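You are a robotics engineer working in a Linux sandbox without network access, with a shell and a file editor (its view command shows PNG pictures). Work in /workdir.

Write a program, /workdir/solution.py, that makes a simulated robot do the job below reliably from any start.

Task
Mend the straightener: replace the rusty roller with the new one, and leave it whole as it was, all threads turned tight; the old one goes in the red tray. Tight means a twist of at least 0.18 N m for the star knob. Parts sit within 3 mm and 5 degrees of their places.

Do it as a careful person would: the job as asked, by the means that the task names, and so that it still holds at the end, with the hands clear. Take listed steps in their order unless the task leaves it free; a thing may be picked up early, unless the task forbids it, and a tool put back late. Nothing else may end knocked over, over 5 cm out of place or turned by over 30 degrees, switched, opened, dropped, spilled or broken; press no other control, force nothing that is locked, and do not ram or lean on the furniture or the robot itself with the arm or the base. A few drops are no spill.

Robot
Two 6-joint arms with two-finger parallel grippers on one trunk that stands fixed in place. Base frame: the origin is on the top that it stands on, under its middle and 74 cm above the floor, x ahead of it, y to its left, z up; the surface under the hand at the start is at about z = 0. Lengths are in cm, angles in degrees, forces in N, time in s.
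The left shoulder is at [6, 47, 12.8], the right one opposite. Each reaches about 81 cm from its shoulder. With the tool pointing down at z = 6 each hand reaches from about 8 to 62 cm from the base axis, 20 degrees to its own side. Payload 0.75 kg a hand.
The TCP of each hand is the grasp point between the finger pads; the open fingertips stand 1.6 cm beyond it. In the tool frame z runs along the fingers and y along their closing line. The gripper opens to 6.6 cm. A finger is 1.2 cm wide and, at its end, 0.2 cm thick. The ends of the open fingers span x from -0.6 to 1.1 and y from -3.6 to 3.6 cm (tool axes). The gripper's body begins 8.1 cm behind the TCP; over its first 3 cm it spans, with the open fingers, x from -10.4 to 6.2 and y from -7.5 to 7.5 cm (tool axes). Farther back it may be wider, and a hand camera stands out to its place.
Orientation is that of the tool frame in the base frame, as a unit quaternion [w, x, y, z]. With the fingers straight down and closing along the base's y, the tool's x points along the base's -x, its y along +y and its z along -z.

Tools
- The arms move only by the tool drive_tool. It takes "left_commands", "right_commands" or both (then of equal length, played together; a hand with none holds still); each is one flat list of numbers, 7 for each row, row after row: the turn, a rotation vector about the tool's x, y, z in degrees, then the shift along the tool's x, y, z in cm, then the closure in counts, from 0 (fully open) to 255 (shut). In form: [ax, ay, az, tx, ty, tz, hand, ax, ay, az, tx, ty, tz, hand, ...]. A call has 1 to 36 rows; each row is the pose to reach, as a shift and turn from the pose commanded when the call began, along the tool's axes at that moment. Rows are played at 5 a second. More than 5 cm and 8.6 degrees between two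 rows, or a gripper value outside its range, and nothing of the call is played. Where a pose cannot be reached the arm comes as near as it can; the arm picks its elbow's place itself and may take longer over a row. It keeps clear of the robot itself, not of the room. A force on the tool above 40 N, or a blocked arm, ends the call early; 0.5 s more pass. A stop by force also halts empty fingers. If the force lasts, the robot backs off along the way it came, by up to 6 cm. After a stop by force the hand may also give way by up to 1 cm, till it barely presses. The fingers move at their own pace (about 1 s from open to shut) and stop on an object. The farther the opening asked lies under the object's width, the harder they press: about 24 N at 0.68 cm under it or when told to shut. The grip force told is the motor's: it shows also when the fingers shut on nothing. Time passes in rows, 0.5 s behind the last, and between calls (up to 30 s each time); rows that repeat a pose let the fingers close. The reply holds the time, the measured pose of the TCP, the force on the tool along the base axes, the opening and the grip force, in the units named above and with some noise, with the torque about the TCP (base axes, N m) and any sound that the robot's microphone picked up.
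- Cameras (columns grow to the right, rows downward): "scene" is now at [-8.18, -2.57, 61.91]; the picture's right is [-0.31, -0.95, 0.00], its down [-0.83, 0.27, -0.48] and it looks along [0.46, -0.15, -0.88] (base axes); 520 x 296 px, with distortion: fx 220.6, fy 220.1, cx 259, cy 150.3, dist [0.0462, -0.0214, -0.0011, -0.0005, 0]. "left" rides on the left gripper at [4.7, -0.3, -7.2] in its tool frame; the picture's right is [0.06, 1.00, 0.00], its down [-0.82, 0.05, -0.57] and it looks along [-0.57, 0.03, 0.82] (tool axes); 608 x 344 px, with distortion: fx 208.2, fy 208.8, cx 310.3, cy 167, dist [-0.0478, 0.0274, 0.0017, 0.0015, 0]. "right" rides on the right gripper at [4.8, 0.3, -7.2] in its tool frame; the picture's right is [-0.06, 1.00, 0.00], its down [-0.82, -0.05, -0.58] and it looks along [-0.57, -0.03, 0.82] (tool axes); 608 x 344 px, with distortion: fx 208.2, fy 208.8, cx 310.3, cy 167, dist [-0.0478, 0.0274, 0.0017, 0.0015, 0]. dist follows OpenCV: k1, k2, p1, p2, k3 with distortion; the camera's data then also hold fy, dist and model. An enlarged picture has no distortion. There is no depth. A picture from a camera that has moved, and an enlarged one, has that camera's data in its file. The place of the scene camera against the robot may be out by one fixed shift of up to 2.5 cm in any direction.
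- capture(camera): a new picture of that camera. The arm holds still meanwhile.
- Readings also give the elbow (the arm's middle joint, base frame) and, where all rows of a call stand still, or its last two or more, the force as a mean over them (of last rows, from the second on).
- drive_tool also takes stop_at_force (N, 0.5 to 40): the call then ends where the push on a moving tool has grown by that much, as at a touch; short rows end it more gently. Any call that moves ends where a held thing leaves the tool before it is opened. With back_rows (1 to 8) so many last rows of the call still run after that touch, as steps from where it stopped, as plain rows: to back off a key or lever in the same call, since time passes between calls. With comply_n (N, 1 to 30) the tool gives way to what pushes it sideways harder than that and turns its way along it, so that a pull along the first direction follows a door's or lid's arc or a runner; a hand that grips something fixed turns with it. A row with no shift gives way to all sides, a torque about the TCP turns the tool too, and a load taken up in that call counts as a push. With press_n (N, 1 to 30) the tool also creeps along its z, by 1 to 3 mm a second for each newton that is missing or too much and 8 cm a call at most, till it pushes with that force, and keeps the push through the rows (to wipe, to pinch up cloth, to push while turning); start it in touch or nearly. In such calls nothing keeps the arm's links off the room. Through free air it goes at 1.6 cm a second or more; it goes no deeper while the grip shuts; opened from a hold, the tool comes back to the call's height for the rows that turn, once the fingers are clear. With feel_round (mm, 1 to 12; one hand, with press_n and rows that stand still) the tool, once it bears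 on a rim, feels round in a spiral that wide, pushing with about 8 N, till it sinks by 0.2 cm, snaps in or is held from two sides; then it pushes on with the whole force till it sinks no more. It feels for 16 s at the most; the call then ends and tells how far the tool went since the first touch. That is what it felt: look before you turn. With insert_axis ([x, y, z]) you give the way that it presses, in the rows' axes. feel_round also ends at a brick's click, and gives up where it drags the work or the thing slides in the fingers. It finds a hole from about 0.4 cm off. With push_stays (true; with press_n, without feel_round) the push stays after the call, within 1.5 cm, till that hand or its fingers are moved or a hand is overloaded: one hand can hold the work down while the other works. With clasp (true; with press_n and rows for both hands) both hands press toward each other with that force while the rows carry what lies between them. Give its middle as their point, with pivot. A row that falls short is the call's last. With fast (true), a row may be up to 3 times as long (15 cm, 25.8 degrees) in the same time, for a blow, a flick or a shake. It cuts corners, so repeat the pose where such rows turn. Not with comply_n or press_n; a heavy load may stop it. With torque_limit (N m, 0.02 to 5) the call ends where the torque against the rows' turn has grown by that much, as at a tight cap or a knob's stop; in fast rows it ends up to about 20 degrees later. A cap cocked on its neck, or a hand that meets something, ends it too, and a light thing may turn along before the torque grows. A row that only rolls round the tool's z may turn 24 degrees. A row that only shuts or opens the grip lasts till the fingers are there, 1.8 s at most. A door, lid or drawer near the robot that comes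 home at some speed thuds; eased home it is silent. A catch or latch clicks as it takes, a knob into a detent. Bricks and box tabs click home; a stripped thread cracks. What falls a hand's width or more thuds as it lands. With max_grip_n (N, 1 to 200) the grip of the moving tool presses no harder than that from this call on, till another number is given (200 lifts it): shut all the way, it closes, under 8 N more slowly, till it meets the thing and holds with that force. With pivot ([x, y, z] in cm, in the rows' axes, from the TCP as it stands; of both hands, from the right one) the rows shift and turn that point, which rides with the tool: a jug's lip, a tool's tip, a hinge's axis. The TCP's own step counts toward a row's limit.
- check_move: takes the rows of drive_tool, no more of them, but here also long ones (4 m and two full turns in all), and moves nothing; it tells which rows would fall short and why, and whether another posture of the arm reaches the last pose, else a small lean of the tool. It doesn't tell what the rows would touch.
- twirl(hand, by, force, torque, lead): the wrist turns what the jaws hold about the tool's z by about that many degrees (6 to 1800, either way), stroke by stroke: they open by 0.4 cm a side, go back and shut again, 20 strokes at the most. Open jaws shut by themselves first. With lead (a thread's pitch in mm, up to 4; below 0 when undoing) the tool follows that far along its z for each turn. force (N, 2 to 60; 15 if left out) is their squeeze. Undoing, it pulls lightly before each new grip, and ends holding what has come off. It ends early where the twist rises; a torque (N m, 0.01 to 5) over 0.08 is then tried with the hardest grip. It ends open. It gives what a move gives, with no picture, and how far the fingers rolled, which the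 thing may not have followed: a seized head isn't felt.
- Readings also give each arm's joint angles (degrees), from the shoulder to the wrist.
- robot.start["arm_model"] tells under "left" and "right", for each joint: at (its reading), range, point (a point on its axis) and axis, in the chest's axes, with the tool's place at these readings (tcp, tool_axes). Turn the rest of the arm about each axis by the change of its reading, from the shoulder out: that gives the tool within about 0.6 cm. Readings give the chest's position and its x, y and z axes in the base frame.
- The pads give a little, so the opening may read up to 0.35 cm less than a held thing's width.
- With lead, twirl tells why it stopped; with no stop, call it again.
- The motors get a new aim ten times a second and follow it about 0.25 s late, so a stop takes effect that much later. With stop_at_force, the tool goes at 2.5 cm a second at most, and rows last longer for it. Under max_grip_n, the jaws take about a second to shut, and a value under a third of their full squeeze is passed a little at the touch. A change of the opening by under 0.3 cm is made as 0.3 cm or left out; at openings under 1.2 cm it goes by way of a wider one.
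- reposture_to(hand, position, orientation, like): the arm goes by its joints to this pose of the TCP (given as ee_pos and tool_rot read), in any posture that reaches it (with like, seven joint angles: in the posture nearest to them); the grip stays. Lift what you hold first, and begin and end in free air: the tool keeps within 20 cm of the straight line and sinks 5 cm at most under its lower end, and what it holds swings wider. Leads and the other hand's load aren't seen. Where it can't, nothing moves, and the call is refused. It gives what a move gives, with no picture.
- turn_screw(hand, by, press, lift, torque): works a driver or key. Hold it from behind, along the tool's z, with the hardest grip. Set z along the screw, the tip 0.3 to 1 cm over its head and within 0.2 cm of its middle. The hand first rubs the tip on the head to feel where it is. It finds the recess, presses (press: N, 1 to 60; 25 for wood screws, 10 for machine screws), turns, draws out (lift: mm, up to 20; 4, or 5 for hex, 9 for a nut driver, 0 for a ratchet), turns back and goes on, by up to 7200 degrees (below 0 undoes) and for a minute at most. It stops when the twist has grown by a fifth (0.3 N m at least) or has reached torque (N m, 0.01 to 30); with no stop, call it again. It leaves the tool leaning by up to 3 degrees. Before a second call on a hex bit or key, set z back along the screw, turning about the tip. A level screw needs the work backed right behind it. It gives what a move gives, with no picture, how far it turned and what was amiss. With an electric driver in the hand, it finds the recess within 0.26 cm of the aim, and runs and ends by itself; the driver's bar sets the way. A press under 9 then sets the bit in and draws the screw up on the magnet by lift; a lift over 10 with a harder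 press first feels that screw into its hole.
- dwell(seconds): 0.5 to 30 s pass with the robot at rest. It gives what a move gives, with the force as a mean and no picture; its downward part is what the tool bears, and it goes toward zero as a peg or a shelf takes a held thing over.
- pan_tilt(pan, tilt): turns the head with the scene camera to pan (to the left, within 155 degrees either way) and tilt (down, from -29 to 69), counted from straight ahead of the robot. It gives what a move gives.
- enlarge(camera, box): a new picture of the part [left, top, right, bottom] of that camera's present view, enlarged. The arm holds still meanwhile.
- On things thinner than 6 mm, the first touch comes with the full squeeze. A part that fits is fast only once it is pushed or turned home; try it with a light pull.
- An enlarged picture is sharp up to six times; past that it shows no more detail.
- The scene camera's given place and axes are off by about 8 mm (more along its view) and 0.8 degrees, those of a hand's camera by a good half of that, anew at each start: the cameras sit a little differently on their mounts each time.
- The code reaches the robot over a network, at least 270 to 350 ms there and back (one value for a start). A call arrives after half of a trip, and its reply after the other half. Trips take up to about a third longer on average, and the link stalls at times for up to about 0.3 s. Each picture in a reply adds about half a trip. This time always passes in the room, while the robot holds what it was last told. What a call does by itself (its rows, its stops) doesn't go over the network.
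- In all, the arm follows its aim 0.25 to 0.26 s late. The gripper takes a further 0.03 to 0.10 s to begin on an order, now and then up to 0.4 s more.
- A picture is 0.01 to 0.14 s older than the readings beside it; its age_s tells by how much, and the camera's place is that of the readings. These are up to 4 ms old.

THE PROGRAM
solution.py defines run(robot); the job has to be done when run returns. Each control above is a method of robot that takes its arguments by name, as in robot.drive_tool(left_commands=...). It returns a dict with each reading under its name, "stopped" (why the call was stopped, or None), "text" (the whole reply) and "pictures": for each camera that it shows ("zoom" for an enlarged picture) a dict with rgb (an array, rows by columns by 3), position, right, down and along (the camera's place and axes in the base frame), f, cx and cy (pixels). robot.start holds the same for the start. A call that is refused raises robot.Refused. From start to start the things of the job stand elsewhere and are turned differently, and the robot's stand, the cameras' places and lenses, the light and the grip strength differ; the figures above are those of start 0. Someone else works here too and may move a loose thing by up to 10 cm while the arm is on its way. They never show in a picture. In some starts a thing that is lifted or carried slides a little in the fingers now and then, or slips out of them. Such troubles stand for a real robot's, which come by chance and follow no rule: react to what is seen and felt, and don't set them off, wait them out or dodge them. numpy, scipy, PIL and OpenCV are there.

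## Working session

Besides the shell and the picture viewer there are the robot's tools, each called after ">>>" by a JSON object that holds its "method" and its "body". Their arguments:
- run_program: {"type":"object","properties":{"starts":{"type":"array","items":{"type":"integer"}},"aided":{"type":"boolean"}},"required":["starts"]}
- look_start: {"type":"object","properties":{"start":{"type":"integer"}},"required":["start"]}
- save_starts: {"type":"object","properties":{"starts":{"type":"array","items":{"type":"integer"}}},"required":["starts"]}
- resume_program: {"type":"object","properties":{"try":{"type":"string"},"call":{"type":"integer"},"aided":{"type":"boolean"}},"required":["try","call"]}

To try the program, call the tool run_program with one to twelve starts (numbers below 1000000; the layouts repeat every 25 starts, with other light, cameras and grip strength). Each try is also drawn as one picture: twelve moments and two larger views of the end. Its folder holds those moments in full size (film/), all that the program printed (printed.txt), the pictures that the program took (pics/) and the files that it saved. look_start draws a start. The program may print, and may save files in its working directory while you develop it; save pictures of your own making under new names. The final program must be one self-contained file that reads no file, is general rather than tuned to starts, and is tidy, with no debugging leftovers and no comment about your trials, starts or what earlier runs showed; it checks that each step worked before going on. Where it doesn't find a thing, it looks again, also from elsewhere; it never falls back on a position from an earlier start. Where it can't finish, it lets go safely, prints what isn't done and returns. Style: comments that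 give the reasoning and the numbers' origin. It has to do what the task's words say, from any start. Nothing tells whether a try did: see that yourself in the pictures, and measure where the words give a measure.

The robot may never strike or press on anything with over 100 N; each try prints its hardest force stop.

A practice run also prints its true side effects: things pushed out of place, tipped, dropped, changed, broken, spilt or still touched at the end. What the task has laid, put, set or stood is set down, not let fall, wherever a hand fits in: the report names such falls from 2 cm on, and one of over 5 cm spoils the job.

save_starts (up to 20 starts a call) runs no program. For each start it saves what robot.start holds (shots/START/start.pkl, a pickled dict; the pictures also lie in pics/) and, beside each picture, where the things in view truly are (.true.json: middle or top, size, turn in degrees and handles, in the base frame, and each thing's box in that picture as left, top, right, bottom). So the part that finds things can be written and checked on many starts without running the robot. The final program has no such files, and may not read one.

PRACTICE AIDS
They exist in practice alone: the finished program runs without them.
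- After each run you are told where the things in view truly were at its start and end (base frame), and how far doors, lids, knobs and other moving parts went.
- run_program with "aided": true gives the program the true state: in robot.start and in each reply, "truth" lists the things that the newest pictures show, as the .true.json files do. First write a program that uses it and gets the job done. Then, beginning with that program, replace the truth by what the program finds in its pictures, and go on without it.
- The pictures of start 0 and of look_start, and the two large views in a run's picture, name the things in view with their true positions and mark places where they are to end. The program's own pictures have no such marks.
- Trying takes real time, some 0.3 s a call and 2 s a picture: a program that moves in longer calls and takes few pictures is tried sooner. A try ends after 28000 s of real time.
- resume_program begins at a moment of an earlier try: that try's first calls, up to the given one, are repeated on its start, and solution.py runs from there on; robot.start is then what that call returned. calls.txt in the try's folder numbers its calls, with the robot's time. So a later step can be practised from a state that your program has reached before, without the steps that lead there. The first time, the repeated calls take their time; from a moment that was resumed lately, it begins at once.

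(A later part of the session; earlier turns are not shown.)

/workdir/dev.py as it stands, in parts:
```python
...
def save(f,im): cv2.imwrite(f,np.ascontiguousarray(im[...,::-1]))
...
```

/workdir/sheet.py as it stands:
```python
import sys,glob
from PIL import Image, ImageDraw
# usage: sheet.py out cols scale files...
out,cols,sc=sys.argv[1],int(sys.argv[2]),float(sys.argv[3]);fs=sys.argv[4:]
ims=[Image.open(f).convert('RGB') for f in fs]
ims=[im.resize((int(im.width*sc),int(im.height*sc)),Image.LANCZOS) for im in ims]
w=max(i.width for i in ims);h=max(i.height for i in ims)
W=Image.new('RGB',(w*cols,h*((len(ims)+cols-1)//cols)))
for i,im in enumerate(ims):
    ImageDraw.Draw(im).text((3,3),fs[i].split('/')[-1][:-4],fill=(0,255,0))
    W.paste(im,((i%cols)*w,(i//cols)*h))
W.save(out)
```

```bash
cd /workdir && cat src/e_bench.py src/f_sight.py
```

```text
# ---------------------------------------------------------------- the bench

class Thing:
    """Something that stands loose. place is its frame; yaws are the turns at which it looks
    different; step is the cell size for searching it, and share how much of its outline must fit."""

    def __init__(self, name, model, yaws, step, share=0.5):
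        self.name, self.model, self.yaws, self.step, self.share = name, model, yaws, step, share
        self.radius = np.linalg.norm(model.corners[:, :2], axis=1).max()
        self.round = self.radius < 3  # the knobs, the collar and the rollers
        self.outline = np.insert(model.edges[0].places, 2, 0, axis=1)
        self.place, self.fallen = None, False

    def upright(self):
        return lean(self.place) < 7  # a level thing is seen at 2 degrees or less


class Grip(namedtuple("Grip", "frame pinch opening width headings slant", defaults=[range(0, 360, 15), 180])):
    """A way of taking a part. The point pinch of the tool's frame goes to the origin of frame, which
    lies in the part's. The hand points down that frame's z axis at one of the headings, and may
    slant about the fingers' closing line. The fingers come at opening, and then read width."""

    def grasp(self, place, heading, slant=0):
        return (place @ self.frame @ pointing_down((0, 0, 0), heading)
                @ pose(turn=rot([0, slant, 0])) @ pose(np.negative(self.pinch)))


class Part(Thing):
    """A thing that is handled, by the first of its grips unless it has fallen over.

    seat is its frame in the straightener, and it comes off its pin when raised by travel. held is
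    its frame in the tool's while it is carried. Fallen over, it is sought by its shape, in all of
    the turns in which it may come to rest.
    """

    def __init__(self, name, model, yaws, step, shape, turns, *grips):
        super().__init__(name, model, yaws, step)
        self.shape, self.turns, self.grips, self.grip = shape, turns, grips, grips[0]
        self.middle = model.corners[:, 2].max() / 2 * UP
        self.seat, self.travel, self.held = None, 0.0, None

    def belongs(self, pin, height, pin_top):
        self.seat, self.travel = pose((*pin, height)), pin_top - height
        return self

    def resting(self, turn):
        """Its frame when it lies so turned on the bench, with its middle over the origin."""
        return pose(-np.r_[(turn @ self.middle)[:2], (self.shape.corners @ turn[2]).min()], turn)


def tilted(tilts, ways, spins=(0,)):
    return [rot_z(way) @ rot([0, tilt, 0]) @ rot_z(spin) for tilt, way, spin in product(tilts, ways, spins)]


RING_TURNS = [np.eye(3)] + tilted((45, 90), range(0, 360, 40))  # flat, leaning on something, or on its rim


# The pads' middle lies 0.3 cm toward the camera from the TCP, and that is where parts are taken,
# but for the knobs, which have to be on the wrist's axis. The fingertips end 0.22 cm or more above
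# what a part stands on.

def new_knob(name, stud):
    turns = tilted((0, 180), [0], (0, 20, 40)) + tilted((45, 90, 135), range(0, 360, 36), (0, 30))
    return Part(name, knob_model(), range(0, 60, 10), 0.2, knob_shape(), turns,
                Grip(pose(1.5 * UP), (0, 0, 0.7), 4.8, 3.32)).belongs(stud, KNOB_SEAT, STUD_TOP)


def new_plate():
    """It is taken by its handle; on edge, by its faces; and on its back, across its width."""
    def grip(at, side, opening, width, depth):
        return Grip(pose(at, rot([0, side, 0])), (0.35, 0, depth), opening, width, (90, 270), 30)

    return Part("bridge plate", plate_model(), range(0, 360, 4), 0.5,
                plate_shape(), tilted((0, 40, -40, 90, -90, 140, -140, 180), range(0, 360, 6)),
                grip(1.75 * UP, 0, 3.4, 1.36, 0.7), grip((2.2, 0, 0.3), 90, 3.0, 0.55, 1.0),
                grip((-2.0, 0, 0.3), -90, 3.0, 0.55, 1.0), grip((0.1, 0, 0.3), 180, 6.6, 5.95, 0.9)
                ).belongs((0, 0), PLATE_SEAT, STUD_TOP)


def new_collar():
    return Part("collar", collar_model(), [0], 0.14, collar_shape(), RING_TURNS,
                Grip(pose(0.62 * UP), (0.3, 0, 1.2), 3.4, 1.99))


def new_roller(name, rusty):
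    return Part(name, roller_model(rusty), [0], 0.18, roller_shape(rusty), RING_TURNS,
                Grip(pose(1.25 * UP), (0.3, 0, 0.7), 5.4, 3.95))


def hand_points(tool, opening, load=None):
    """Points all over the body of a hand, and all over its fingers and what they hold."""
    tips = Fingers(opening).points()
    if load:
        tips = np.vstack([tips, carry(load.held, np.vstack([load.model.corners, load.outline]))])
    return carry(tool, HAND_BODY), carry(tool, tips)


class Bench:
    """What is known to stand where, and the room that this leaves for a hand."""

    def __init__(self, arms):
        self.stand = stand_model([arm.chain.shoulder for arm in arms])
        self.straightener, self.open_axle = None, None
        self.leaflet = Thing("leaflet", leaflet_model(), range(-60, 61, 2), 0.7, 0.4)
        self.tray = Thing("red tray", tray_model(), range(-90, 90, 6), 0.5, 0.2)  # its label breaks the outline
        self.knobs = [new_knob(name, stud) for name, stud in zip(("first star knob", "second star knob"), STUDS)]
        self.plate, self.collar = new_plate(), new_collar()
        self.rusty, self.spare = new_roller("rusty roller", True), new_roller("new roller", False)
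        self.things = [self.leaflet, self.tray, *self.knobs, self.plate, self.collar, self.rusty, self.spare]

    def shift(self, by):
        self.straightener = by @ self.straightener
        for thing in self.things:
            if thing.place is not None:
                thing.place = by @ thing.place

    def seat(self, part):
        return self.straightener @ part.seat

    def seated(self, part, slack=0.3):
        """Whether a part is on its pin and down. The task allows 0.3 cm and 5 degrees."""
        if part.place is None or part.seat is None:
            return False
        offset = inverse(self.seat(part)) @ part.place
        return length(offset[:3, 3]) < slack and lean(offset) < 5 and (
            part is not self.plate or abs(bearing(offset[:3, 0])) < 5 and lean(offset) < 1.6)

    def in_tray(self, part):
        x, y, z = carry(inverse(self.tray.place) @ part.place, part.middle)
        return abs(x) < 4.5 and abs(y) < 5.5 and z < 4

    def model(self, without=None):
        """The straightener as it now is. A seated plate counts to it, for its long, sharp edges."""
        return straightener_model(without is not self.plate and self.seated(self.plate), self.open_axle)

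    def loose(self, without=None):
        """Models and frames of the things that the straightener's model does not cover."""
        return [(thing.model, thing.place) for thing in self.things
                if thing.place is not None and thing is not without
                and not (thing is self.plate and self.seated(thing))]

    def bodies(self, without=None):
        return [(self.model(without), self.straightener), (self.stand, np.eye(4))] + self.loose(without)

    def distance(self, points, without=None):
        return min(model.distance(frame, points) for model, frame in self.bodies(without))

    def room(self, tool, opening, load=None, without=None):
        """The least gap around a hand. Fingers and load are placed by sight and may pass 0.7 cm
        closer than the body, whose shape is known only roughly."""
        body, tips = hand_points(tool, opening, load)
        return min(self.distance(body, without), self.distance(tips, without) + 0.7)

    def best_pose(self, arm, poses, opening, without, lift, least=0.3):
        """Of tool poses that the arm reaches, also when lifted, the one that is most upright,
        faces outward and has room, least cm at any rate; None if there is none."""
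        def awkwardness(tool):
            return (180 - lean(tool)) / 6 + abs(wrap(heading_of(tool) - arm.outward(tool))) / 70

        best, lowest = None, np.inf
        for tool in sorted(poses, key=awkwardness):
            if awkwardness(tool) >= lowest:
                break
            room = min(self.room(frame, opening, None, without) for frame in (tool, raised(tool, lift)))
            cost = awkwardness(tool) + 2.5 * max(0, 3 - room)
            if room > least and cost < lowest and arm.reaches(tool) and arm.reaches(raised(tool, lift)):
                best, lowest = tool, cost
        return best

    def route(self, arm, goal, opening):
        """Poses that lead to goal by a short way with room all along: an A* search through stops
        scattered over the arm's range. Near an end that lies close to something, less room will do."""
        start = arm.tool()
        line = arm.between(start, goal, 1.5)
        stops = [start, goal, *arm.trail] + [raised(end, by) for end in (start, goal) for by in (2, 4, 7)]
        for along, swing, span, height, turn, spin in np.random.default_rng(0).random((400, 6)):
            outward = arm.outward(line[int(along * len(line))]) + 24 * swing - 12
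            stops.append(pose(arm.place_at(outward, 15 + 40 * span, 6 + 20 * height),
                              rot_z(80 * spin - 40) @ line[int(turn * len(line))][:3, :3]))
        places, headings = np.array([stop[:3, 3] for stop in stops]), np.array([heading_of(stop) for stop in stops])
        ways = np.linalg.norm(places[:, None] - places, axis=2) + np.abs(wrap(headings[:, None] - headings)) / 6
        ends = [(end[:3, 3], self.room(end, opening, arm.load) - 0.3) for end in (start, goal)]
        reached = cache(lambda k: k < 2 or arm.reaches(stops[k]))

        def height(frame):
            return np.vstack(hand_points(frame, opening, arm.load))[:, 2].min()

        def clear(frame, room):
            return height(frame) > lowest and self.room(frame, opening, arm.load) > min(
                room, *(own + 0.25 * length(frame[:3, 3] - at) for at, own in ends))

        lowest = min(1.3, height(start), height(goal)) - 0.3

        for room in (2.8, 2.0, 1.2, 0.5):
            queue, done = [(0, 0, [0])], set()
            while queue:
                _, way, path = heappop(queue)
                last = path[-1]
                if last in done or last and not (reached(last) and all(
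                        clear(frame, room) for frame in reversed(arm.between(stops[path[-2]], stops[last], 1.5)))):
                    continue
                if last == 1:
                    return [stops[k] for k in path[1:]]
                done.add(last)
                for k in set(range(len(stops))) - done:
                    heappush(queue, (way + ways[last, k] + ways[k, 1], way + ways[last, k] + 3, path + [k]))
        raise Trouble(f"there is no way through for the {arm.name} hand")

    def free_places(self, arm, part, heir):
        """Places where the held part could stand on the bench; first those that are near its seat and
        within easy reach, 48 cm, of this arm and of heir, the one that is to take it up again.

        The bench surely extends from the arms' feet to the leaflet. A gap of 3 cm around the part
        lets the fingers in.
        """
        ideal = pose((*self.seat(part)[:2, 3], 0), levelled(arm.tool() @ part.held)[:3, :3])
        turns = (0,) if part.round else (0, -25, 25, -50, 50, -90, 90)
        places = [turned(pose((x, y, 0), ideal[:3, :3]), turn)
                  for x in np.arange(-2, 41, 2) for y in np.arange(-56, 57, 2) for turn in turns]
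        places.sort(key=lambda place: apart(place, ideal)
                    + sum(max(0, one.span(place) - 48) ** 2 for one in (arm, heir)))
        gap = 3 if part.round else 1.8
        for place in places:
            points = carry(place, part.outline + 0.5 * UP)
            if 20 < arm.span(place) < 54 and points[:, 0].min() > -5 and self.distance(points) > gap:
                yield place


# ---------------------------------------------------------------- finding things

Find = namedtuple("Find", "fit place whole")


class Sight:
    """Keeps the bench's record true to what the cameras show."""

    HEAD_POSES = [(0, 64), (-35, 60), (35, 60), (0, 40)]  # the first takes in all between the arms

    def __init__(self, bench, head):
        self.bench, self.head = bench, head

    def covers(self, eye, bodies):
        to_camera = inverse(eye.camera())
        return eye.covers() + [(model, to_camera @ frame) for model, frame in bodies]

    def find_straightener(self):
        """Find the straightener with the scene camera, whose own place is then reckoned from it."""
        model, head = straightener_model(), self.head
        freedom = [0.6, 0.6, 3, 1.5, 1.5, 2]  # the camera is off by 0.8 degrees and up to 2.5 cm
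        for pan, tilt in self.HEAD_POSES:
            head.turn(pan, tilt)
            view, camera = head.look(), head.camera()
            for guess in search(view, camera, model, np.array([20.0, 0, 0]), 36, level_stances(range(0, 360, 4)), 0.6):
                fit = fit_model([view], model, inverse(camera) @ guess, 2, freedom)
                if fit.share > 0.5 and model.has_colour(view, fit.frame):
                    fit = fit_model([view, head.look_at(fit.frame[:3, 3], 13)], model, fit.frame, 0.5, freedom)
                    seen = levelled(camera @ fit.frame)
                    self.bench.straightener = raised(seen, -seen[2, 3])
                    head.learn(self.bench.straightener @ inverse(fit.frame))
                    return view
        raise Trouble("the straightener is not to be seen")

    def orient(self, arm, view, without=None, afresh=False):
        """Learn the arm's true pose from the straightener in its picture; tells whether it showed.

        From one pose to the next the readings' error changes by a degree and a few millimetres.
        Afresh it may be 6 degrees, and the scene camera's 2.5 cm come on top.
        """
        bench = self.bench
        model = bench.model(without)
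        covers = self.covers(arm, bench.bodies(without)[1:] + ([(without.model, without.place)] if without else []))

        def fit_from(place, reach, turn, shift):
            return fit_model([view], model, inverse(arm.camera()) @ place, reach, [turn] * 3 + [shift] * 3,
                             pose(carry(inverse(place), arm.tool()[:3, 3])), covers)

        if afresh:
            stances = level_stances(bearing(bench.straightener[:3, 0]) + np.arange(-10, 11, 2))
            places = search(view, arm.camera(), model, bench.straightener[:3, 3], 7, stances, 0.4, arm.covers())
            places += [bench.straightener @ pose((0, along, 0)) for along in (-2.5, 0, 2.5)]
            fits = [fit_from(place, 7, 3, 1.5) for place in places]
        else:
            fits = [fit_from(bench.straightener, 2.5, 1, 0.4)]
            if fits[0].share < 0.7:
                fits.append(fit_from(bench.straightener, 6, 1.5, 0.6))
        fit = max(fits, key=lambda fit: fit.count)
        if fit.count > 100 and fit.share > 0.52:
            arm.learn(bench.straightener @ inverse(fit.frame))
            return True
        return False

    def recognises(self, eye, thing, view, fit, covers):
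        """Whether a fit shows enough of the thing, in its colour, and not inside something else.
        The robot's stand is left out of that: its place comes from the readings, not from sight."""
        body = carry(eye.camera() @ fit.frame,
                     np.vstack([thing.model.tints[0].points - 0.3 * UP, 0.8 * thing.outline + 0.5 * UP]))
        return (fit.share > thing.share and fit.count > 20 and thing.model.has_colour(view, fit.frame, covers)
                and all(model.distance(frame, body) > -0.1
                        for model, frame in self.bench.bodies(thing) if model is not self.bench.stand))

    def guesses(self, eye, thing, view, covers, radius, heights):
        """Frames at which to try the thing: near its last known place, then all around. A wide
        search is repeated around each hit, where other edges of the thing may be on the skyline."""
        def near(centre, radius, count):
            return search(view, eye.camera(), thing.model, centre, radius, level_stances(thing.yaws),
                          thing.step, covers, count)

        if thing.place is None:
            centre, radius = self.bench.straightener[:2, 3], 45
        else:
            centre = thing.place[:2, 3]
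            yield from near(thing.place[:3, 3], 1.2, 1)
        for height in heights:
            for rough in near(np.r_[centre, height], radius, 3):
                yield from near(rough[:3, 3], 6 * thing.step, 1)

    def spot(self, eye, thing, view, radius=14, heights=(0,)):
        """Look for a thing in a picture and note its place; tells whether it was found."""
        covers = self.covers(eye, self.bench.bodies(thing))
        # From afar the size of a thing says little about its height, and its outline about its tilt.
        freedom = [0.3, 0.3, 4, 1, 1, 0.2] if eye is self.head else [3, 3, 4, 1, 1, 0.6]
        for guess in self.guesses(eye, thing, view, covers, radius, heights):
            guess = inverse(eye.camera()) @ guess
            reach = np.degrees(2.5 * thing.step / length(guess[:3, 3]))
            fit = fit_model([view], thing.model, guess, reach, freedom, covers=covers)
            if thing.round and fit.share > 0.35 and thing.model.has_colour(view, fit.frame, covers):
                close = eye.look_at(carry(fit.frame, UP), thing.radius + 1)
                fit = fit_model([close], thing.model, fit.frame, reach / 2, freedom, covers=covers)
            if self.recognises(eye, thing, view, fit, covers):
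                thing.place, thing.fallen = eye.camera() @ fit.frame, False
                return True
        return False

    def grounded(self, eye, part, place):
        """The place of a fallen part, or None where it would float or lie inside something.

        The outline of a small part tells little about its distance, and from above about its lean.
        So it is moved along the line of sight onto the bench or the straightener's base, and is
        laid flat there if it is nearly so and leans on nothing.
        """
        bench, middle = self.bench, carry(place, part.middle)
        corners = carry(place, [*part.shape.corners, part.middle])
        lowest = corners[:, 2].min()
        over_base = (np.abs(carry(inverse(bench.straightener), middle)[:2]) < BASE_HALF).all()
        floor = BASE_TOP if lowest > 1 and over_base else 0
        if part.round and abs(lowest - floor) < 1.5:
            turn, ray = place[:3, :3], middle - eye.camera()[:3, 3]
            if abs(turn[2, 2]) > 0.93 and bench.distance(carry(place, part.outline + part.middle), part) > 0.3:
                turn = rot(np.degrees(np.cross(turn[:, 2], UP * np.sign(turn[2, 2])))) @ turn
            middle = middle + ray * (floor + carry(part.resting(turn), part.middle)[2] - middle[2]) / ray[2]
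            place = pose(middle - turn @ part.middle, turn)
        elif lowest < floor - 1.5 or part.round and bench.distance(corners, part) > 0.6:
            return None
        return place if bench.distance([middle], part) > 0.2 else None

    def spot_fallen(self, eye, part, view, centre):
        """Like spot, for a part that may lie anyhow within 14 cm of centre, also on the straightener."""
        camera, covers = eye.camera(), self.covers(eye, self.bench.bodies(part))

        def finds_near(rough, turns):
            """Fits with their places, and the share of their edges that fit, hidden ones counted too."""
            middle = carry(rough, part.middle)
            seen = carry(inverse(camera), middle)
            if view.contains(seen):
                close, reach = eye.look_at(seen, part.radius + 5), np.degrees(3.5 * part.step / length(seen))
                for turn in turns:
                    fit = fit_model([close], part.shape, inverse(camera) @ pose(middle - turn @ part.middle, turn),
                                    reach, [20, 20, 20, 1, 1, 1], pose(part.middle), covers)
                    place = self.grounded(eye, part, camera @ fit.frame)
                    if fit.share > 0.52 and place is not None and part.shape.has_colour(close, fit.frame, covers):
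                        yield Find(fit, place, fit.count / sum(len(marks[0]) for marks in part.shape.marks(fit.frame)))

        finds = list(finds_near(part.place, [part.place[:3, :3]])) if part.fallen else []
        stances = [part.resting(turn) for turn in part.turns]
        for height in (0, BASE_TOP, KNOB_SEAT) if not finds else ():
            for rough in search(view, camera, part.shape, np.r_[centre, height], 14, stances, part.step, covers):
                turns = [turn for turn in part.turns if part.round or abs(turn[:, 1] @ rough[:3, 1]) > 0.999]
                finds += [find for find in finds_near(rough, turns) if find.whole > 0.24]  # a glimpse will not do
            if any(find.whole > 0.6 for find in finds):
                break
        if finds:
            part.place, part.fallen = max(finds, key=lambda find: find.fit.count * find.fit.share).place, True
        return bool(finds)

    def inspect(self, arm, view=None):
        """Measure how the part sits in the fingers. It can slide and swing between the pads, but
        they keep it centred and square across."""
        part = arm.load
        to_camera = inverse(arm.mount)
        if part.round:
            view = arm.look_at(carry(to_camera @ part.held, UP), part.radius + 0.9)
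        view = view or arm.look()
        knob = part in self.bench.knobs  # a knob's lobes may stand anyhow
        best = None
        for slide in ((0, 0, 0), (0, 0, 0.5), (0.5, 0, 0), (-0.5, 0, 0), (0, 0, 1), (0, 0, -0.5)):
            for yaw in part.yaws if knob else [0]:
                held = pose(slide) @ turned(part.held, yaw)
                fit = fit_model([view], part.model, to_camera @ held, 4, [1, 8, 10 if knob else 2, 0.5, 0.2, 0.5],
                                inverse(held) @ pose(part.grip.pinch), [arm.fingers()])
                if best is None or fit.count > best.count:
                    best = fit
            if best.share > 0.7:
                break
        if best.share < 0.45:
            return False
        part.held = arm.mount @ best.frame
        return True

    def find_rusty(self, eye, view):
        """With the plate off, note on which axle the rusty roller sits, with its collar."""
        bench = self.bench

        def rust(axle):
            frame = inverse(eye.camera()) @ bench.straightener @ pose((*axle, ROLLER_SEAT))
            return bench.rusty.model.colour_share(view, frame, self.covers(eye, bench.bodies()))

        axle = max(AXLES, key=rust)
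        if rust(axle) < 0.65:
            return False
        bench.open_axle = axle
        for part, height in ((bench.rusty, ROLLER_SEAT), (bench.spare, ROLLER_SEAT), (bench.collar, COLLAR_SEAT)):
            part.belongs(axle, height, AXLE_TOP)
        bench.rusty.place, bench.collar.place = bench.seat(bench.rusty), bench.seat(bench.collar)
        return True
```

```bash
cd /workdir && P=runs/027_start134/pics && python3 sheet.py tmp/s134.png 6 0.42 $(ls $P/*.png | awk -F/ '{n=substr($NF,1,3)+0; if(n>=207 && n<=359) print}') && python3 -c "
from PIL import Image; print(Image.open('tmp/s134.png').size)"
```

```text
(1530, 1015)
```

View /workdir/tmp/s134.png

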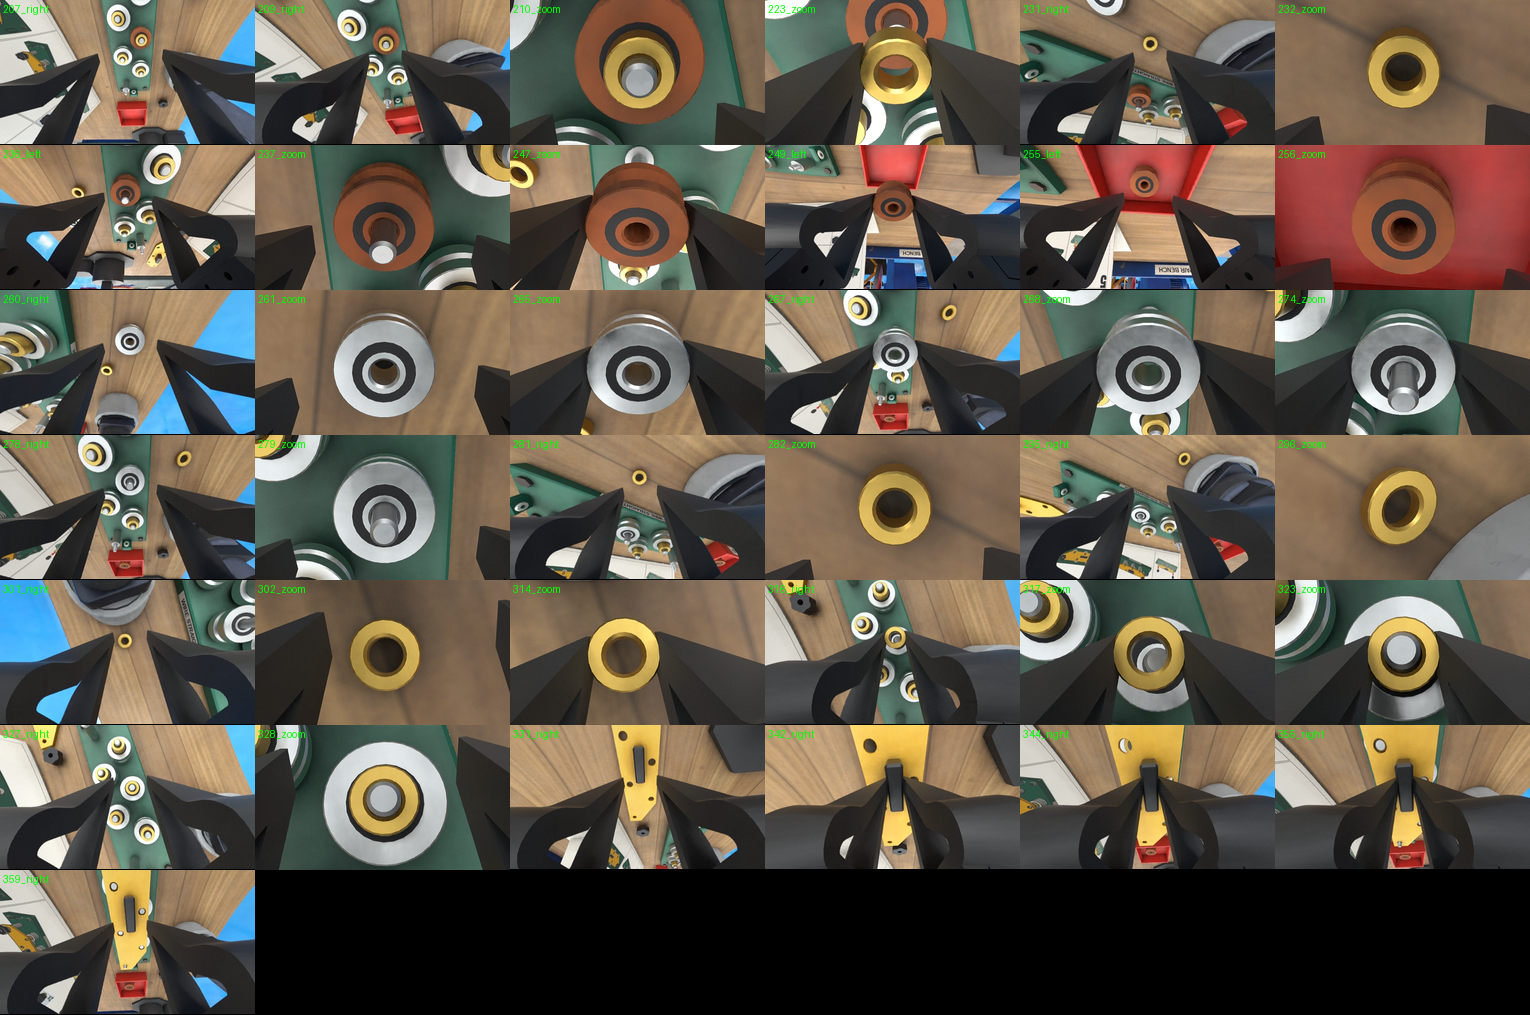

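```bash
cd /workdir && cat > tmp/collars.py <<'EOF'
import glob, os, sys
from PIL import Image, ImageDraw
runs = sorted(glob.glob('runs/026_start*') + glob.glob('runs/027_start*'))
tiles = []
for r in runs:
    fs = sorted(f for f in glob.glob(r + '/pics/*.png') if 'scene' not in f)
    z = ['zoom' in f for f in fs]
    # the plate is handled without enlarged pictures: the last long stretch without one is its putting back
    starts = [i for i in range(len(fs) - 4) if z[i] and not any(z[i + 1:i + 5])]
    i = starts[-1]
    im = Image.open(fs[i]).convert('RGB').resize((304, 172))
    ImageDraw.Draw(im).text((3, 3), r[-3:] + ' ' + os.path.basename(fs[i]), fill=(0, 255, 0))
    tiles.append(im)
W = Image.new('RGB', (304 * 4, 172 * 3))
for k, im in enumerate(tiles):
    W.paste(im, (k % 4 * 304, k // 4 * 172))
W.save('tmp/collars.png')
EOF
python3 tmp/collars.py; P=runs/027_start134/pics; python3 sheet.py tmp/k134.png 6 0.42 $(ls $P/*.png | awk -F/ '{n=substr($NF,1,3)+0; if(n>=429 && n<=565) print}')
```

```text
(no output)
```

View /workdir/tmp/collars.png

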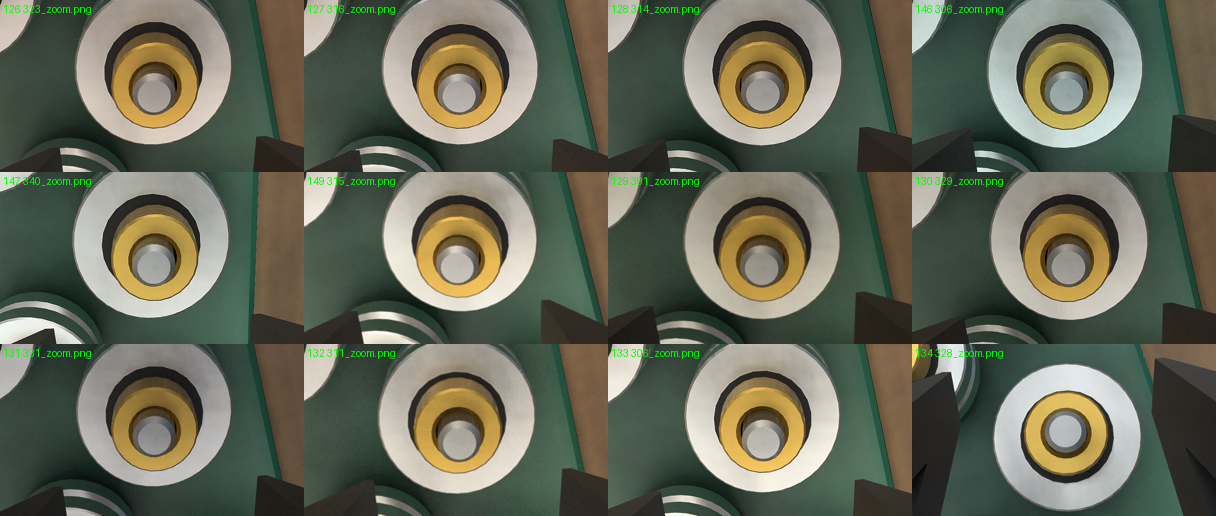

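View /workdir/tmp/k134.png

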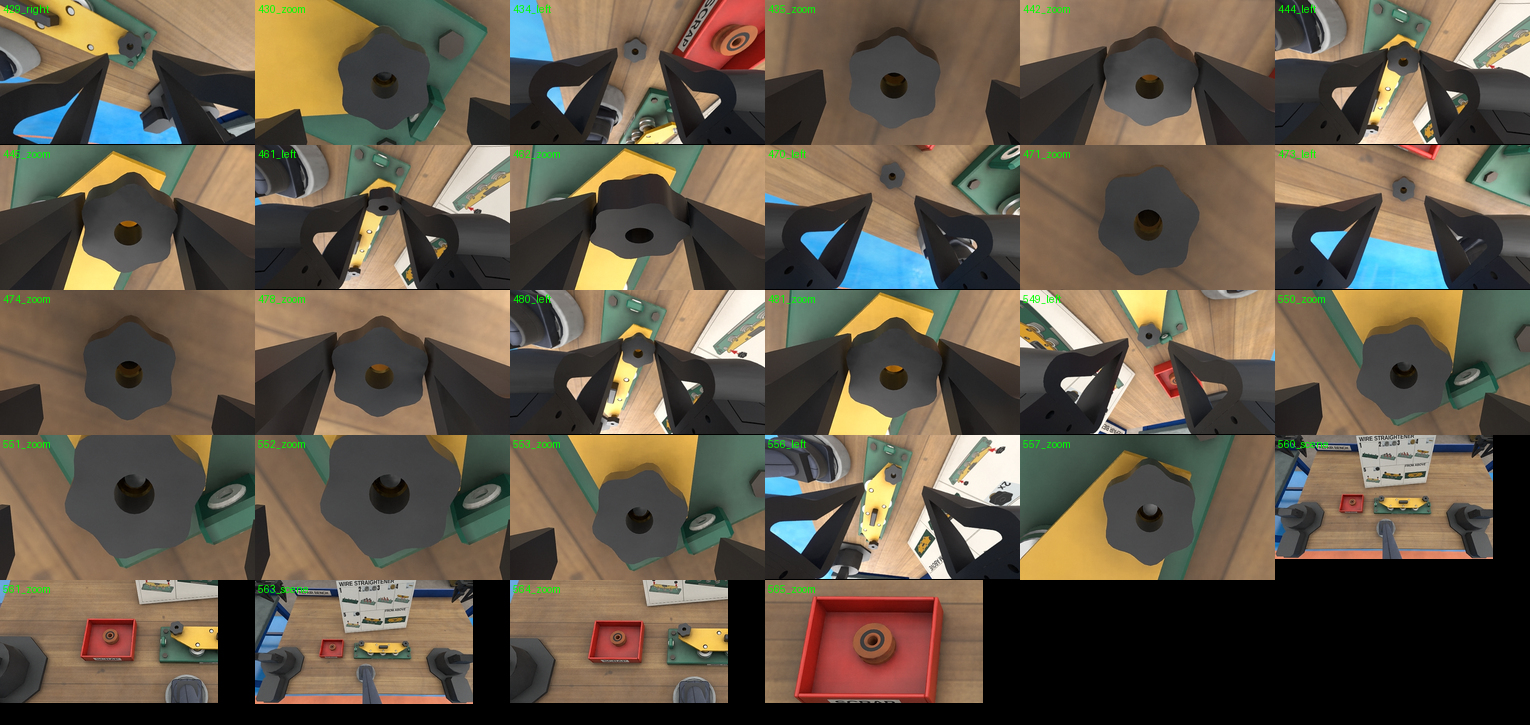

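```bash
cd /workdir && cat src/a_geom.py src/d_arm.py
```

```text
"""Mend the wire straightener: replace its rusty roller with the new one.

Two star knobs hold a bridge plate down on five rollers, each with a collar on top. The knobs, the
plate and the rusty roller's collar are taken off and stood on the bench; the rusty roller goes
into the red tray and the new one onto its axle; then all is put back and the knobs are tightened.

The arms' readings are up to 1 cm and 6 degrees out, while a hole takes its pin from 0.2 cm off.
So the straightener serves as the yardstick: each picture from a hand's camera is matched with a
model of it, which tells where the hand truly is, and the parts are measured in the same way, on
the bench and in the fingers. Every part is looked at after it has been put somewhere, and one
that has been moved or has slipped out is sought and taken up again.
"""

from collections import namedtuple
from functools import cache
from heapq import heappop, heappush
from itertools import groupby, islice, product

import cv2
import numpy as np
from scipy.spatial import ConvexHull
from scipy.spatial.transform import Rotation


class Mishap(Exception):
    """A move went otherwise than planned; the step can be tried again."""


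class Trouble(Exception):
    """A step did not work, and trying it again has not helped."""


# ---------------------------------------------------------------- geometry
# Poses are 4 x 4 matrices; lengths are in cm and angles in degrees.

UP = np.array([0.0, 0.0, 1.0])


def rot(vector):
    return Rotation.from_rotvec(vector, degrees=True).as_matrix()


def rot_vector(matrix):
    return Rotation.from_matrix(matrix).as_rotvec(degrees=True)


def rot_z(angle):
    return rot([0, 0, angle])


def pose(at=(0, 0, 0), turn=np.eye(3)):
    result = np.eye(4)
    result[:3, :3], result[:3, 3] = turn, at
    return result


def inverse(frame):
    return pose(-frame[:3, :3].T @ frame[:3, 3], frame[:3, :3].T)


def carry(frame, points):
    return np.asarray(points, float) @ frame[:3, :3].T + frame[:3, 3]


def shifted(frame, by):
    return pose(frame[:3, 3] + by, frame[:3, :3])


def raised(frame, by):
    return shifted(frame, by * UP)


def turned(frame, angle):
    """A frame turned about its own z axis."""
    return frame @ pose(turn=rot_z(angle))


def aligned(frame, way):
    """A frame turned about its own z axis until its y axis comes nearest to a direction."""
    return turned(frame, bearing(way @ frame[:3, :3]) - 90)


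def nearest_rotation(axes):
    """The rotation whose columns are these (rounded) axes."""
    return Rotation.from_matrix(np.array(axes, float).T).as_matrix()


def wrap(angle, period=360):
    return (angle + period / 2) % period - period / 2


def bearing(vector):
    return np.degrees(np.arctan2(vector[1], vector[0]))


def length(vector):
    return float(np.linalg.norm(vector))


def apart(frame, other):
    """How far two poses are from each other, with 8 degrees counting as 1 cm."""
    return length(frame[:3, 3] - other[:3, 3]) + length(rot_vector(frame[:3, :3] @ other[:3, :3].T)) / 8


def lean(frame):
    """Angle between a frame's z axis and the vertical."""
    return np.degrees(np.arccos(np.clip(frame[2, 2], -1, 1)))


def levelled(frame):
    return pose(frame[:3, 3], rot_z(bearing(frame[:3, 1]) - 90))


def pointing_down(at, heading):
    """Tool pose with the fingers straight down and the hand camera looking toward heading."""
    return pose(at, rot_z(heading) @ np.diag([-1.0, 1.0, -1.0]))


def heading_of(tool):
    return bearing(tool[:3, 1]) - 90


# ---------------------------------------------------------------- cameras and arms

class Link:
    """Passes calls to the robot and keeps the newest readings."""

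    def __init__(self, robot):
        self.robot, self.readings = robot, robot.start

    def call(self, name, **arguments):
        try:
            reply = getattr(self.robot, name)(**arguments)
        except self.robot.Refused as refusal:
            raise Mishap(f"the robot refused a call ({refusal})") from refusal
        if "left_ee_pos" in reply:
            self.readings = reply
        return reply


class Eye:
    """One of the cameras; camera() tells its true place, as well as it is known."""

    def __init__(self, link, name):
        self.link, self.name = link, name
        self.first_view = View(link.readings["pictures"][name])

    def look(self):
        return View(self.link.call("capture", camera=self.name)["pictures"][self.name])

    def look_at(self, point, radius):
        """An enlarged picture that takes in a ball around a point of the camera's frame."""
        wide = self.first_view
        half = wide.size * np.clip(radius / length(point) * wide.focal[1] / wide.size[1], 1 / 12, 0.45)
        middle = np.clip(wide.project(point), half, wide.size - half)
        box = [int(v) for v in (*(middle - half), *(middle + half))]
        return View(self.link.call("enlarge", camera=self.name, box=box)["pictures"]["zoom"])


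class Head(Eye):
    """The scene camera."""

    def __init__(self, link):
        super().__init__(link, "scene")
        self.given, self.correction = self.first_view.given, np.eye(4)

    def camera(self):
        return self.correction @ self.given

    def learn(self, camera):
        self.correction = camera @ inverse(self.given)

    def turn(self, pan, tilt):
        self.link.call("pan_tilt", pan=pan, tilt=tilt)

    def look(self):
        view = super().look()
        self.given = view.given
        return view

    def covers(self):
        return []


class Chain:
    """The kinematics of one arm."""

    JOINTS = [0, 1, 3, 4, 5, 6]  # the third of the seven joints that are read does not move

    def __init__(self, start, side):
        model = start["arm_model"][side]
        chest = pose(start["chest position"], nearest_rotation(start["chest axes"]))
        self.home, self.limits, points, axes = (np.array(model[key], float)[self.JOINTS]
                                                for key in ("at", "range", "point", "axis"))
        self.points = carry(chest, points)
        self.axes = axes @ chest[:3, :3].T / np.linalg.norm(axes, axis=1)[:, None]
        self.tool = chest @ pose(model["tcp"], nearest_rotation(model["tool_axes"]))
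        self.shoulder = self.points[1]

    def forward(self, angles):
        """The tool's pose, and its turn and shift for a degree of each joint."""
        frame, axes, points = np.eye(4), [], []
        for point, axis, turn in zip(self.points, self.axes, rot(self.axes * (angles - self.home)[:, None])):
            axes.append(frame[:3, :3] @ axis)
            points.append(carry(frame, point))
            frame = frame @ pose(point - turn @ point, turn)
        frame = frame @ self.tool
        return frame, np.c_[axes, np.radians(np.cross(axes, frame[:3, 3] - np.array(points)))].T

    def solve(self, goal, angles):
        """The joint angles near the given ones that put the tool at goal, or nearest to it."""
        for _ in range(25):
            frame, slopes = self.forward(angles)
            miss = np.r_[rot_vector(goal[:3, :3] @ frame[:3, :3].T), goal[:3, 3] - frame[:3, 3]]
            step = np.linalg.solve(slopes.T @ slopes + 1e-4 * np.eye(6), slopes.T @ miss)
            angles = angles + step * min(1, 15 / max(np.abs(step).max(), 1e-9))
            if np.abs(step).max() < 0.002:
                break
        return angles


class Arm(Eye):
    """One arm with its camera. Poses are true ones: the readings, corrected by what the camera saw."""

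    # Friction lets a joint's command wander this far either way before the joint follows
    # (degrees, from slow sweeps to and fro; taken a little short so that no step overshoots).
    PLAY = np.array([0.22, 0.5, 0.55, 0.08, 0.22, 0.3])
    FULL_OPENING = 6.6

    def __init__(self, link, side):
        super().__init__(link, side)
        self.chain = Chain(link.readings, side)
        self.rest = pointing_down(self.place_at(0, 28, 22), 0)  # ahead of its shoulder, beside the work
        self.closure = 0
        self.load = None  # the part in the fingers
        self.trail = []  # the way by which the hand has come
        self.wound = np.zeros(6)  # how far each joint's command stands from the joint
        self.error_turn, self.error_shift = np.zeros(3), np.zeros(3)
        self.lessons = []  # the errors that have been measured, each with its pose
        self.mount = inverse(self.read_tool()) @ self.first_view.given  # the camera in the tool's frame
        self.mount_share = 0.0  # the share of the fingers' edges that bore that out

    # ---- where it is

    def reading(self, name):
        return self.link.readings[f"{self.name}_{name}"]

    def read_tool(self):
        w, x, y, z = self.reading("tool_rot")
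        return pose(self.reading("ee_pos"), Rotation.from_quat([x, y, z, w]).as_matrix())

    def twist(self):
        """The torque with which the wrist turns clockwise, seen from above; its friction included."""
        return -float(self.read_tool()[:3, 2] @ self.reading("wrist_torque"))

    def angles(self):
        return self.chain.solve(self.read_tool(), np.array(self.reading("joint angles"))[Chain.JOINTS])

    def outward(self, frame):
        """The bearing of a frame from this arm's shoulder."""
        return bearing(frame[:2, 3] - self.chain.shoulder[:2])

    def span(self, frame):
        """The level distance of a frame from this arm's shoulder."""
        return length(frame[:2, 3] - self.chain.shoulder[:2])

    def place_at(self, outward, span, height):
        return np.r_[self.chain.shoulder[:2], height] + span * rot_z(outward)[:, 0]

    def corrected(self, tool, way=1):
        """A read pose made true, or with way -1 the reverse. The error stems from the joints,
        so it is kept in axes that swing round with the arm."""
        swing = rot_z(self.outward(tool))
        return pose(tool[:3, 3] + way * swing @ self.error_shift,
                    rot(way * swing @ self.error_turn) @ tool[:3, :3])

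    def tool(self):
        return self.corrected(self.read_tool())

    def camera(self):
        return self.tool() @ self.mount

    def learn(self, camera):
        """Take in the true place of the camera, just measured."""
        true, read = camera @ inverse(self.mount), self.read_tool()
        swing = rot_z(self.outward(read))
        self.error_turn = swing.T @ rot_vector(true[:3, :3] @ read[:3, :3].T)
        self.error_shift = swing.T @ (true[:3, 3] - read[:3, 3])
        self.lessons = [lesson for lesson in self.lessons if apart(lesson[0], read) > 2]
        self.lessons.append((read, self.error_turn, self.error_shift))

    def recall(self, goal):
        """The error varies by up to 1 cm over the bench; take the one measured nearest to goal."""
        if self.lessons:
            _, self.error_turn, self.error_shift = min(self.lessons, key=lambda lesson: apart(lesson[0], goal))

    def reaches(self, goal):
        """Whether the arm takes this pose with its elbow and wrist well bent and no joint at a limit."""
        goal, outward = self.corrected(goal, -1), self.outward(goal)
        way = np.sign(self.chain.axes[0, 2])  # the left arm's joints count the other way round
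        usual = np.array([way * outward, 10, 100, 0, 70, way * wrap(outward - heading_of(goal))])
        angles = self.chain.solve(goal, usual)
        low, high = self.chain.limits.T
        return (length(self.chain.forward(angles)[0][:3, 3] - goal[:3, 3]) < 0.05 and angles[2] > 48
                and angles[4] > 20 and (angles > low + 6).all() and (angles < high - 6).all())

    # ---- seeing

    def fingers(self):
        return Fingers(self.reading("grip_width")), inverse(self.mount)

    def covers(self):
        """What the hand puts in front of its own camera."""
        return [self.fingers()] + ([(self.load.model, inverse(self.mount) @ self.load.held)] if self.load else [])

    def calibrate(self):
        """Find from the open fingers how the camera sits on the hand, and keep the best fit so far.

        As given it may be over 1.5 cm off, and a fit finds its way from about 0.7 cm, so fits are
        begun all around. A false one matches up to 0.65 of the fingers' edges, a true one over 0.7.
        """
        model, frame = self.fingers()
        freedom = [0.5, 0.5, 0.5, 1, 1, 1]
        wide = self.look()
        rough = max((fit_model([wide], model, shifted(frame, by), 9, freedom) for by in product((0, -1, 1), repeat=3)),
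                    key=lambda fit: fit.count)
        fine = fit_model([wide, self.look_at(carry(rough.frame, (0, 0, 0.5)), 2.6)], model, rough.frame, 1.5, freedom)
        if fine.share > max(0.68, self.mount_share):
            self.mount, self.mount_share = inverse(fine.frame), fine.share
        return self.mount_share > 0

    # ---- moving

    def drive(self, rows, **options):
        """Play rows and tell whether they were stopped. A lost load is a mishap."""
        reply = self.link.call("drive_tool", **{f"{self.name}_commands": [float(v) for v in rows]}, **options)
        if reply["stopped"]:
            self.wound = np.zeros(6)
        if self.load and not self.holds(self.load):
            raise Mishap(f"the {self.load.name} slipped out of the fingers")
        return bool(reply["stopped"])

    def holds(self, part):
        return abs(self.reading("grip_width") - part.grip.width) < 0.35

    def play(self, path, touching=False, **options):
        """Drive through a list of joint angles. Each command leads its joint by the joint's play,
        the way that it is going, so that the hand keeps to the path.

        In free air a joint that ends farther than that from its command has sagged, which is
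        forgotten. When touching, the hand is pressing, and the next move has to undo that first.
        """
        while path:
            if np.abs(self.wound).max() > 4:  # more than a row could take up on the side
                self.ease()
            part, path = path[:36], path[36:]
            before = self.angles()
            origin = inverse(self.chain.forward(before + self.wound)[0])
            wound, rows = self.wound, []
            for angles in part:
                wound = np.clip(wound + np.clip(8 * (angles - before), -1, 1) * self.PLAY * 2,
                                -self.PLAY, self.PLAY)
                row = origin @ self.chain.forward(angles + wound)[0]
                rows += [*rot_vector(row[:3, :3]), *row[:3, 3], self.closure]
                before = angles
            if self.drive(rows, **options):
                return False
            self.wound = before + wound - self.angles()
            if not touching:
                self.wound = np.clip(self.wound, -self.PLAY, self.PLAY)
        return True

    def between(self, start, goal, stride):
        """Poses from start to goal, slowing at the end. They swing round the shoulder, and the
        hand's heading stays within half a turn of the arm's, since the wrist rolls no farther."""
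        first, last = (np.array([self.outward(frame), self.span(frame), frame[2, 3]]) for frame in (start, goal))
        yaw = last[0] - first[0] + wrap(heading_of(goal) - last[0]) - wrap(heading_of(start) - first[0])
        tilt = rot_vector(rot_z(-yaw) @ goal[:3, :3] @ start[:3, :3].T)
        way = length((last - first) * (np.radians(max(first[1], last[1])), 1, 1))
        count = int(np.ceil(max(way / stride, (abs(yaw) + length(tilt)) / 6, 0.01)))  # rows may turn 8.6
        return [pose(self.place_at(*(first + share * (last - first))),
                     rot_z(share * yaw) @ rot(share * tilt) @ start[:3, :3])
                for share in [*np.arange(1, count) / count, 1 - 0.3 / count, 1]]

    def move(self, *goals, stride=3.0, **options):
        """Go through true poses, stride cm a row; tells whether the hand got there unstopped."""
        start, path = self.read_tool(), [self.angles()]
        for goal in goals:
            goal = self.corrected(goal, -1)
            for frame in self.between(start, goal, stride):
                path.append(self.chain.solve(frame, path[-1]))
            start = goal
        return self.play(path[1:], **options)

    def miss(self, goal, point=(0, 0, 0)):
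        """The turn to goal, and the shift that takes a point of the tool's frame there."""
        tool = self.tool()
        return np.r_[rot_vector(goal[:3, :3] @ tool[:3, :3].T), carry(goal, point) - carry(tool, point)]

    def settle(self, goal, point=(0, 0, 0), across=0.05, height=0.12, tilt=0.6, yaw=3.0):
        """Bring a point of the tool to its place in small steps, within the given tolerances.

        Shoulder and elbow stick most, so what can be done by the other joints is left to them.
        At 25 N, well above the joints' friction, the hand bears on something and goes no farther.
        """
        allowed = np.array([tilt, tilt, yaw, across, across, height])
        reluctance = np.array([0.1, 1.0, 1.0, 0.1, 0.1, 0.1])
        for _ in range(10):
            miss = self.miss(goal, point)
            if (np.abs(miss) < allowed).all() or length(self.reading("contact_force")) > 25:
                return
            angles = self.angles()
            frame, slopes = self.chain.forward(angles)
            slopes[3:] += np.radians(np.cross(slopes[:3].T, frame[:3, :3] @ point)).T
            slopes /= allowed[:, None]
            step = np.linalg.solve(slopes.T @ slopes + np.diag(reluctance), slopes.T @ (miss / allowed))
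            count = int(np.abs(step).max() / 1.5) + 1
            if not self.play([angles + step * (k + 1) / count for k in range(count)]):
                raise Mishap("the hand met something")

    def ease(self):
        """Stop pressing: command the pose that the arm has."""
        angles = self.angles()
        back = inverse(self.chain.forward(angles + self.wound)[0]) @ self.chain.forward(angles)[0]
        row = np.r_[rot_vector(back[:3, :3]), back[:3, 3]]
        count = int(np.abs(row).max() / 2.5) + 1
        self.drive([value for k in range(1, count + 1) for value in (*row * k / count, self.closure)])
        self.wound = np.clip(angles - self.angles(), -self.PLAY, self.PLAY)

    def set_opening(self, opening):
        """Have the fingers go to this opening during the next move."""
        self.closure = round(255 * (1 - opening / self.FULL_OPENING))

    def grip(self, opening, **options):
        """Open to a width, or with 0 shut on whatever is between the fingers."""
        self.load = None
        self.set_opening(opening)
        self.drive([0, 0, 0, 0, 0, 0, self.closure], **options)

    def roll(self, angle, rise=0.0, pace=22, **options):
        """Turn the hand about its own axis, anticlockwise seen from above; pace is degrees a row.
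        Tells whether it was stopped."""
        count = int(np.ceil(abs(angle) / pace))
        self.wound[5] = 0
        return self.drive([value for k in range(1, count + 1)
                           for value in (0, 0, -angle * k / count, 0, 0, -rise * k / count, self.closure)], **options)
```

```bash
cd /workdir && cat src/b_fit.py src/c_models.py | cut -c1-125 | grep -n '#\|"""' | head -150; echo ----; grep -n -i 'truth\|open(\|pickle\|debug\|trace\|start [0-9]\|trial\|TODO\|imwrite\|\.save(' solution.py; echo "long lines: $(awk 'length>120' solution.py | wc -l)"; python3 -m pyflakes solution.py 2>&1 | head; cmp solution.py runs/027_start134/solution.py && cmp solution.py runs/026_start146/solution.py && echo "same file as in the last 12 tries"
```

```text
1:# ---------------------------------------------------------------- pictures and edge fitting
2:# Every thing is found by laying a model of its edges on the picture and moving the model
3:# until its edges lie on the picture's.
6:    """One picture with its lens, the place given for its camera, and the channels to search."""
19:        # The cameras blur colour more than brightness, so colour is scaled by an equally
20:        # blurred brightness; that keeps its edges in place.
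24:        # Brass is lighter or more colourful than all that it may lie on, and black plastic less so.
29:        """Pixels of points in the camera's frame."""
50:    """A convex body that hides what lies behind it."""
60:        """Which points (camera frame) are hidden when the body stands at frame."""
70:        """How far outside the body the nearest of these points lies, at least."""
78:# An edge runs along a level outline (places and outward normals). Its profile lists the body's
79:# corners there as (outward offset, height); the one on the skyline is the edge that shows.
80:# sign is +1 where the channel is higher inside the outline, -1 where it is higher outside,
81:# and 0 where that depends on the background. An edge is not hidden by the solid of its owner.
85:# A tint names points on a thing and the range within which a channel lies there. Points that are
86:# buried in the solid of an owner stand for whichever side of it lies in front of them.
91:    """The edges of a thing, the solids of which it is made and its colour, in its own frame."""
99:        """The share of points with the right colour if the thing stands at frame, for the worst tint in sight."""
113:        """Only the rays that pass through a solid's bounding ball need a closer look."""
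128:        """For each edge: its visible points with their tangents and normals, channel and sign."""
142:    """A model that holds from every side, less finely: each edge is the skyline of a prism."""
161:    """Search across an edge: the pixels of the best step in the channel, and whether there is one."""
170:    found = (peak >= np.maximum(before, after)) & (peak > 0.02)  # 0.02: above the cameras' grain
175:    """Which points (camera frame) are hidden by none of the covers, given as (model, frame)."""
183:    """Pair the model's visible edge points with steps in the picture, up to span pixels off: the
184:    points, the directions across their edges, the pixels of the steps, and which were found."""
201:# frame: the thing in the camera's frame. count and share: edge points that lie on an edge of the picture.
206:    """Move a model from guess (camera frame) onto the pictures, which share one camera place.
211:    """
234:            # Far misses belong to other things and get no say. Neighbouring points err
235:            # together, so five of them count as one measurement.
248:    """The likeliest frames of a thing that stands within radius of centre, at its height.
253:    """
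268:        return slope * (shown / (np.hypot(*slope) + 0.1)).astype(np.float32)  # no edge counts above 1
297:# ---------------------------------------------------------------- the things
298:# All sizes were measured in enlarged pictures. The straightener's frame lies on the bench under
299:# its middle, with x toward the row of two rollers and the studs; a loose thing's frame lies in the
300:# middle of its underside.
310:# Colours as a channel and its range. In "green" the wood has -0.3, rust -0.8 and the tray -2.
315:    """Places and outward normals round a circle."""
322:    """Places and outward normals along an anticlockwise polygon, clear of its corners."""
342:    """A circle on a level face that is lighter (sign 1) or darker (-1) inside."""
347:    """Points round a circle on a level face, at which to take its colour."""
352:    """A roller shows its rim, both edges of the bearing's black seal, and its bore.
353:    Rust is redder than the bench but less so than the tray."""
384:    """Its colour is taken close to the hole, where a knob that lies on its head shows its brass hub."""
386:    radius, slope = 1.665 + 0.135 * np.cos(6 * angles), -0.81 * np.sin(6 * angles)  # six lobes
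427:    """The straightener less its knobs, with or without the plate, and with open_axle left bare."""
462:    """A folded card, 42 wide, 19.3 deep and 26.5 high, printed toward -x; its ridge lies 4 behind
463:    the middle. It is greyer than the wood along its foot and up the sides of its front."""
477:    """The head's mast, which leans back, and the feet of the arms; all stand on the bench.
478:    Low down, a hand has to keep 2 cm farther from an arm's column than its looks suggest."""
492:# The hand behind its fingers is a cross: the rail, the motor, the camera, and the wrist above them.
500:    """The two fingers at an opening, in the tool's frame, as triangulated from the hand cameras."""
502:    # Corners of one finger as (x, y beyond half the opening, z): the inner and outer corner of
503:    # its end on the camera's side, the far corner, and points up the two long edges that show.
518:        """Points all over both blades, which widen from the ends at the rates of the corners above."""
----
long lines: 0
python3.13: No module named pyflakes
same file as in the last 12 tries
```

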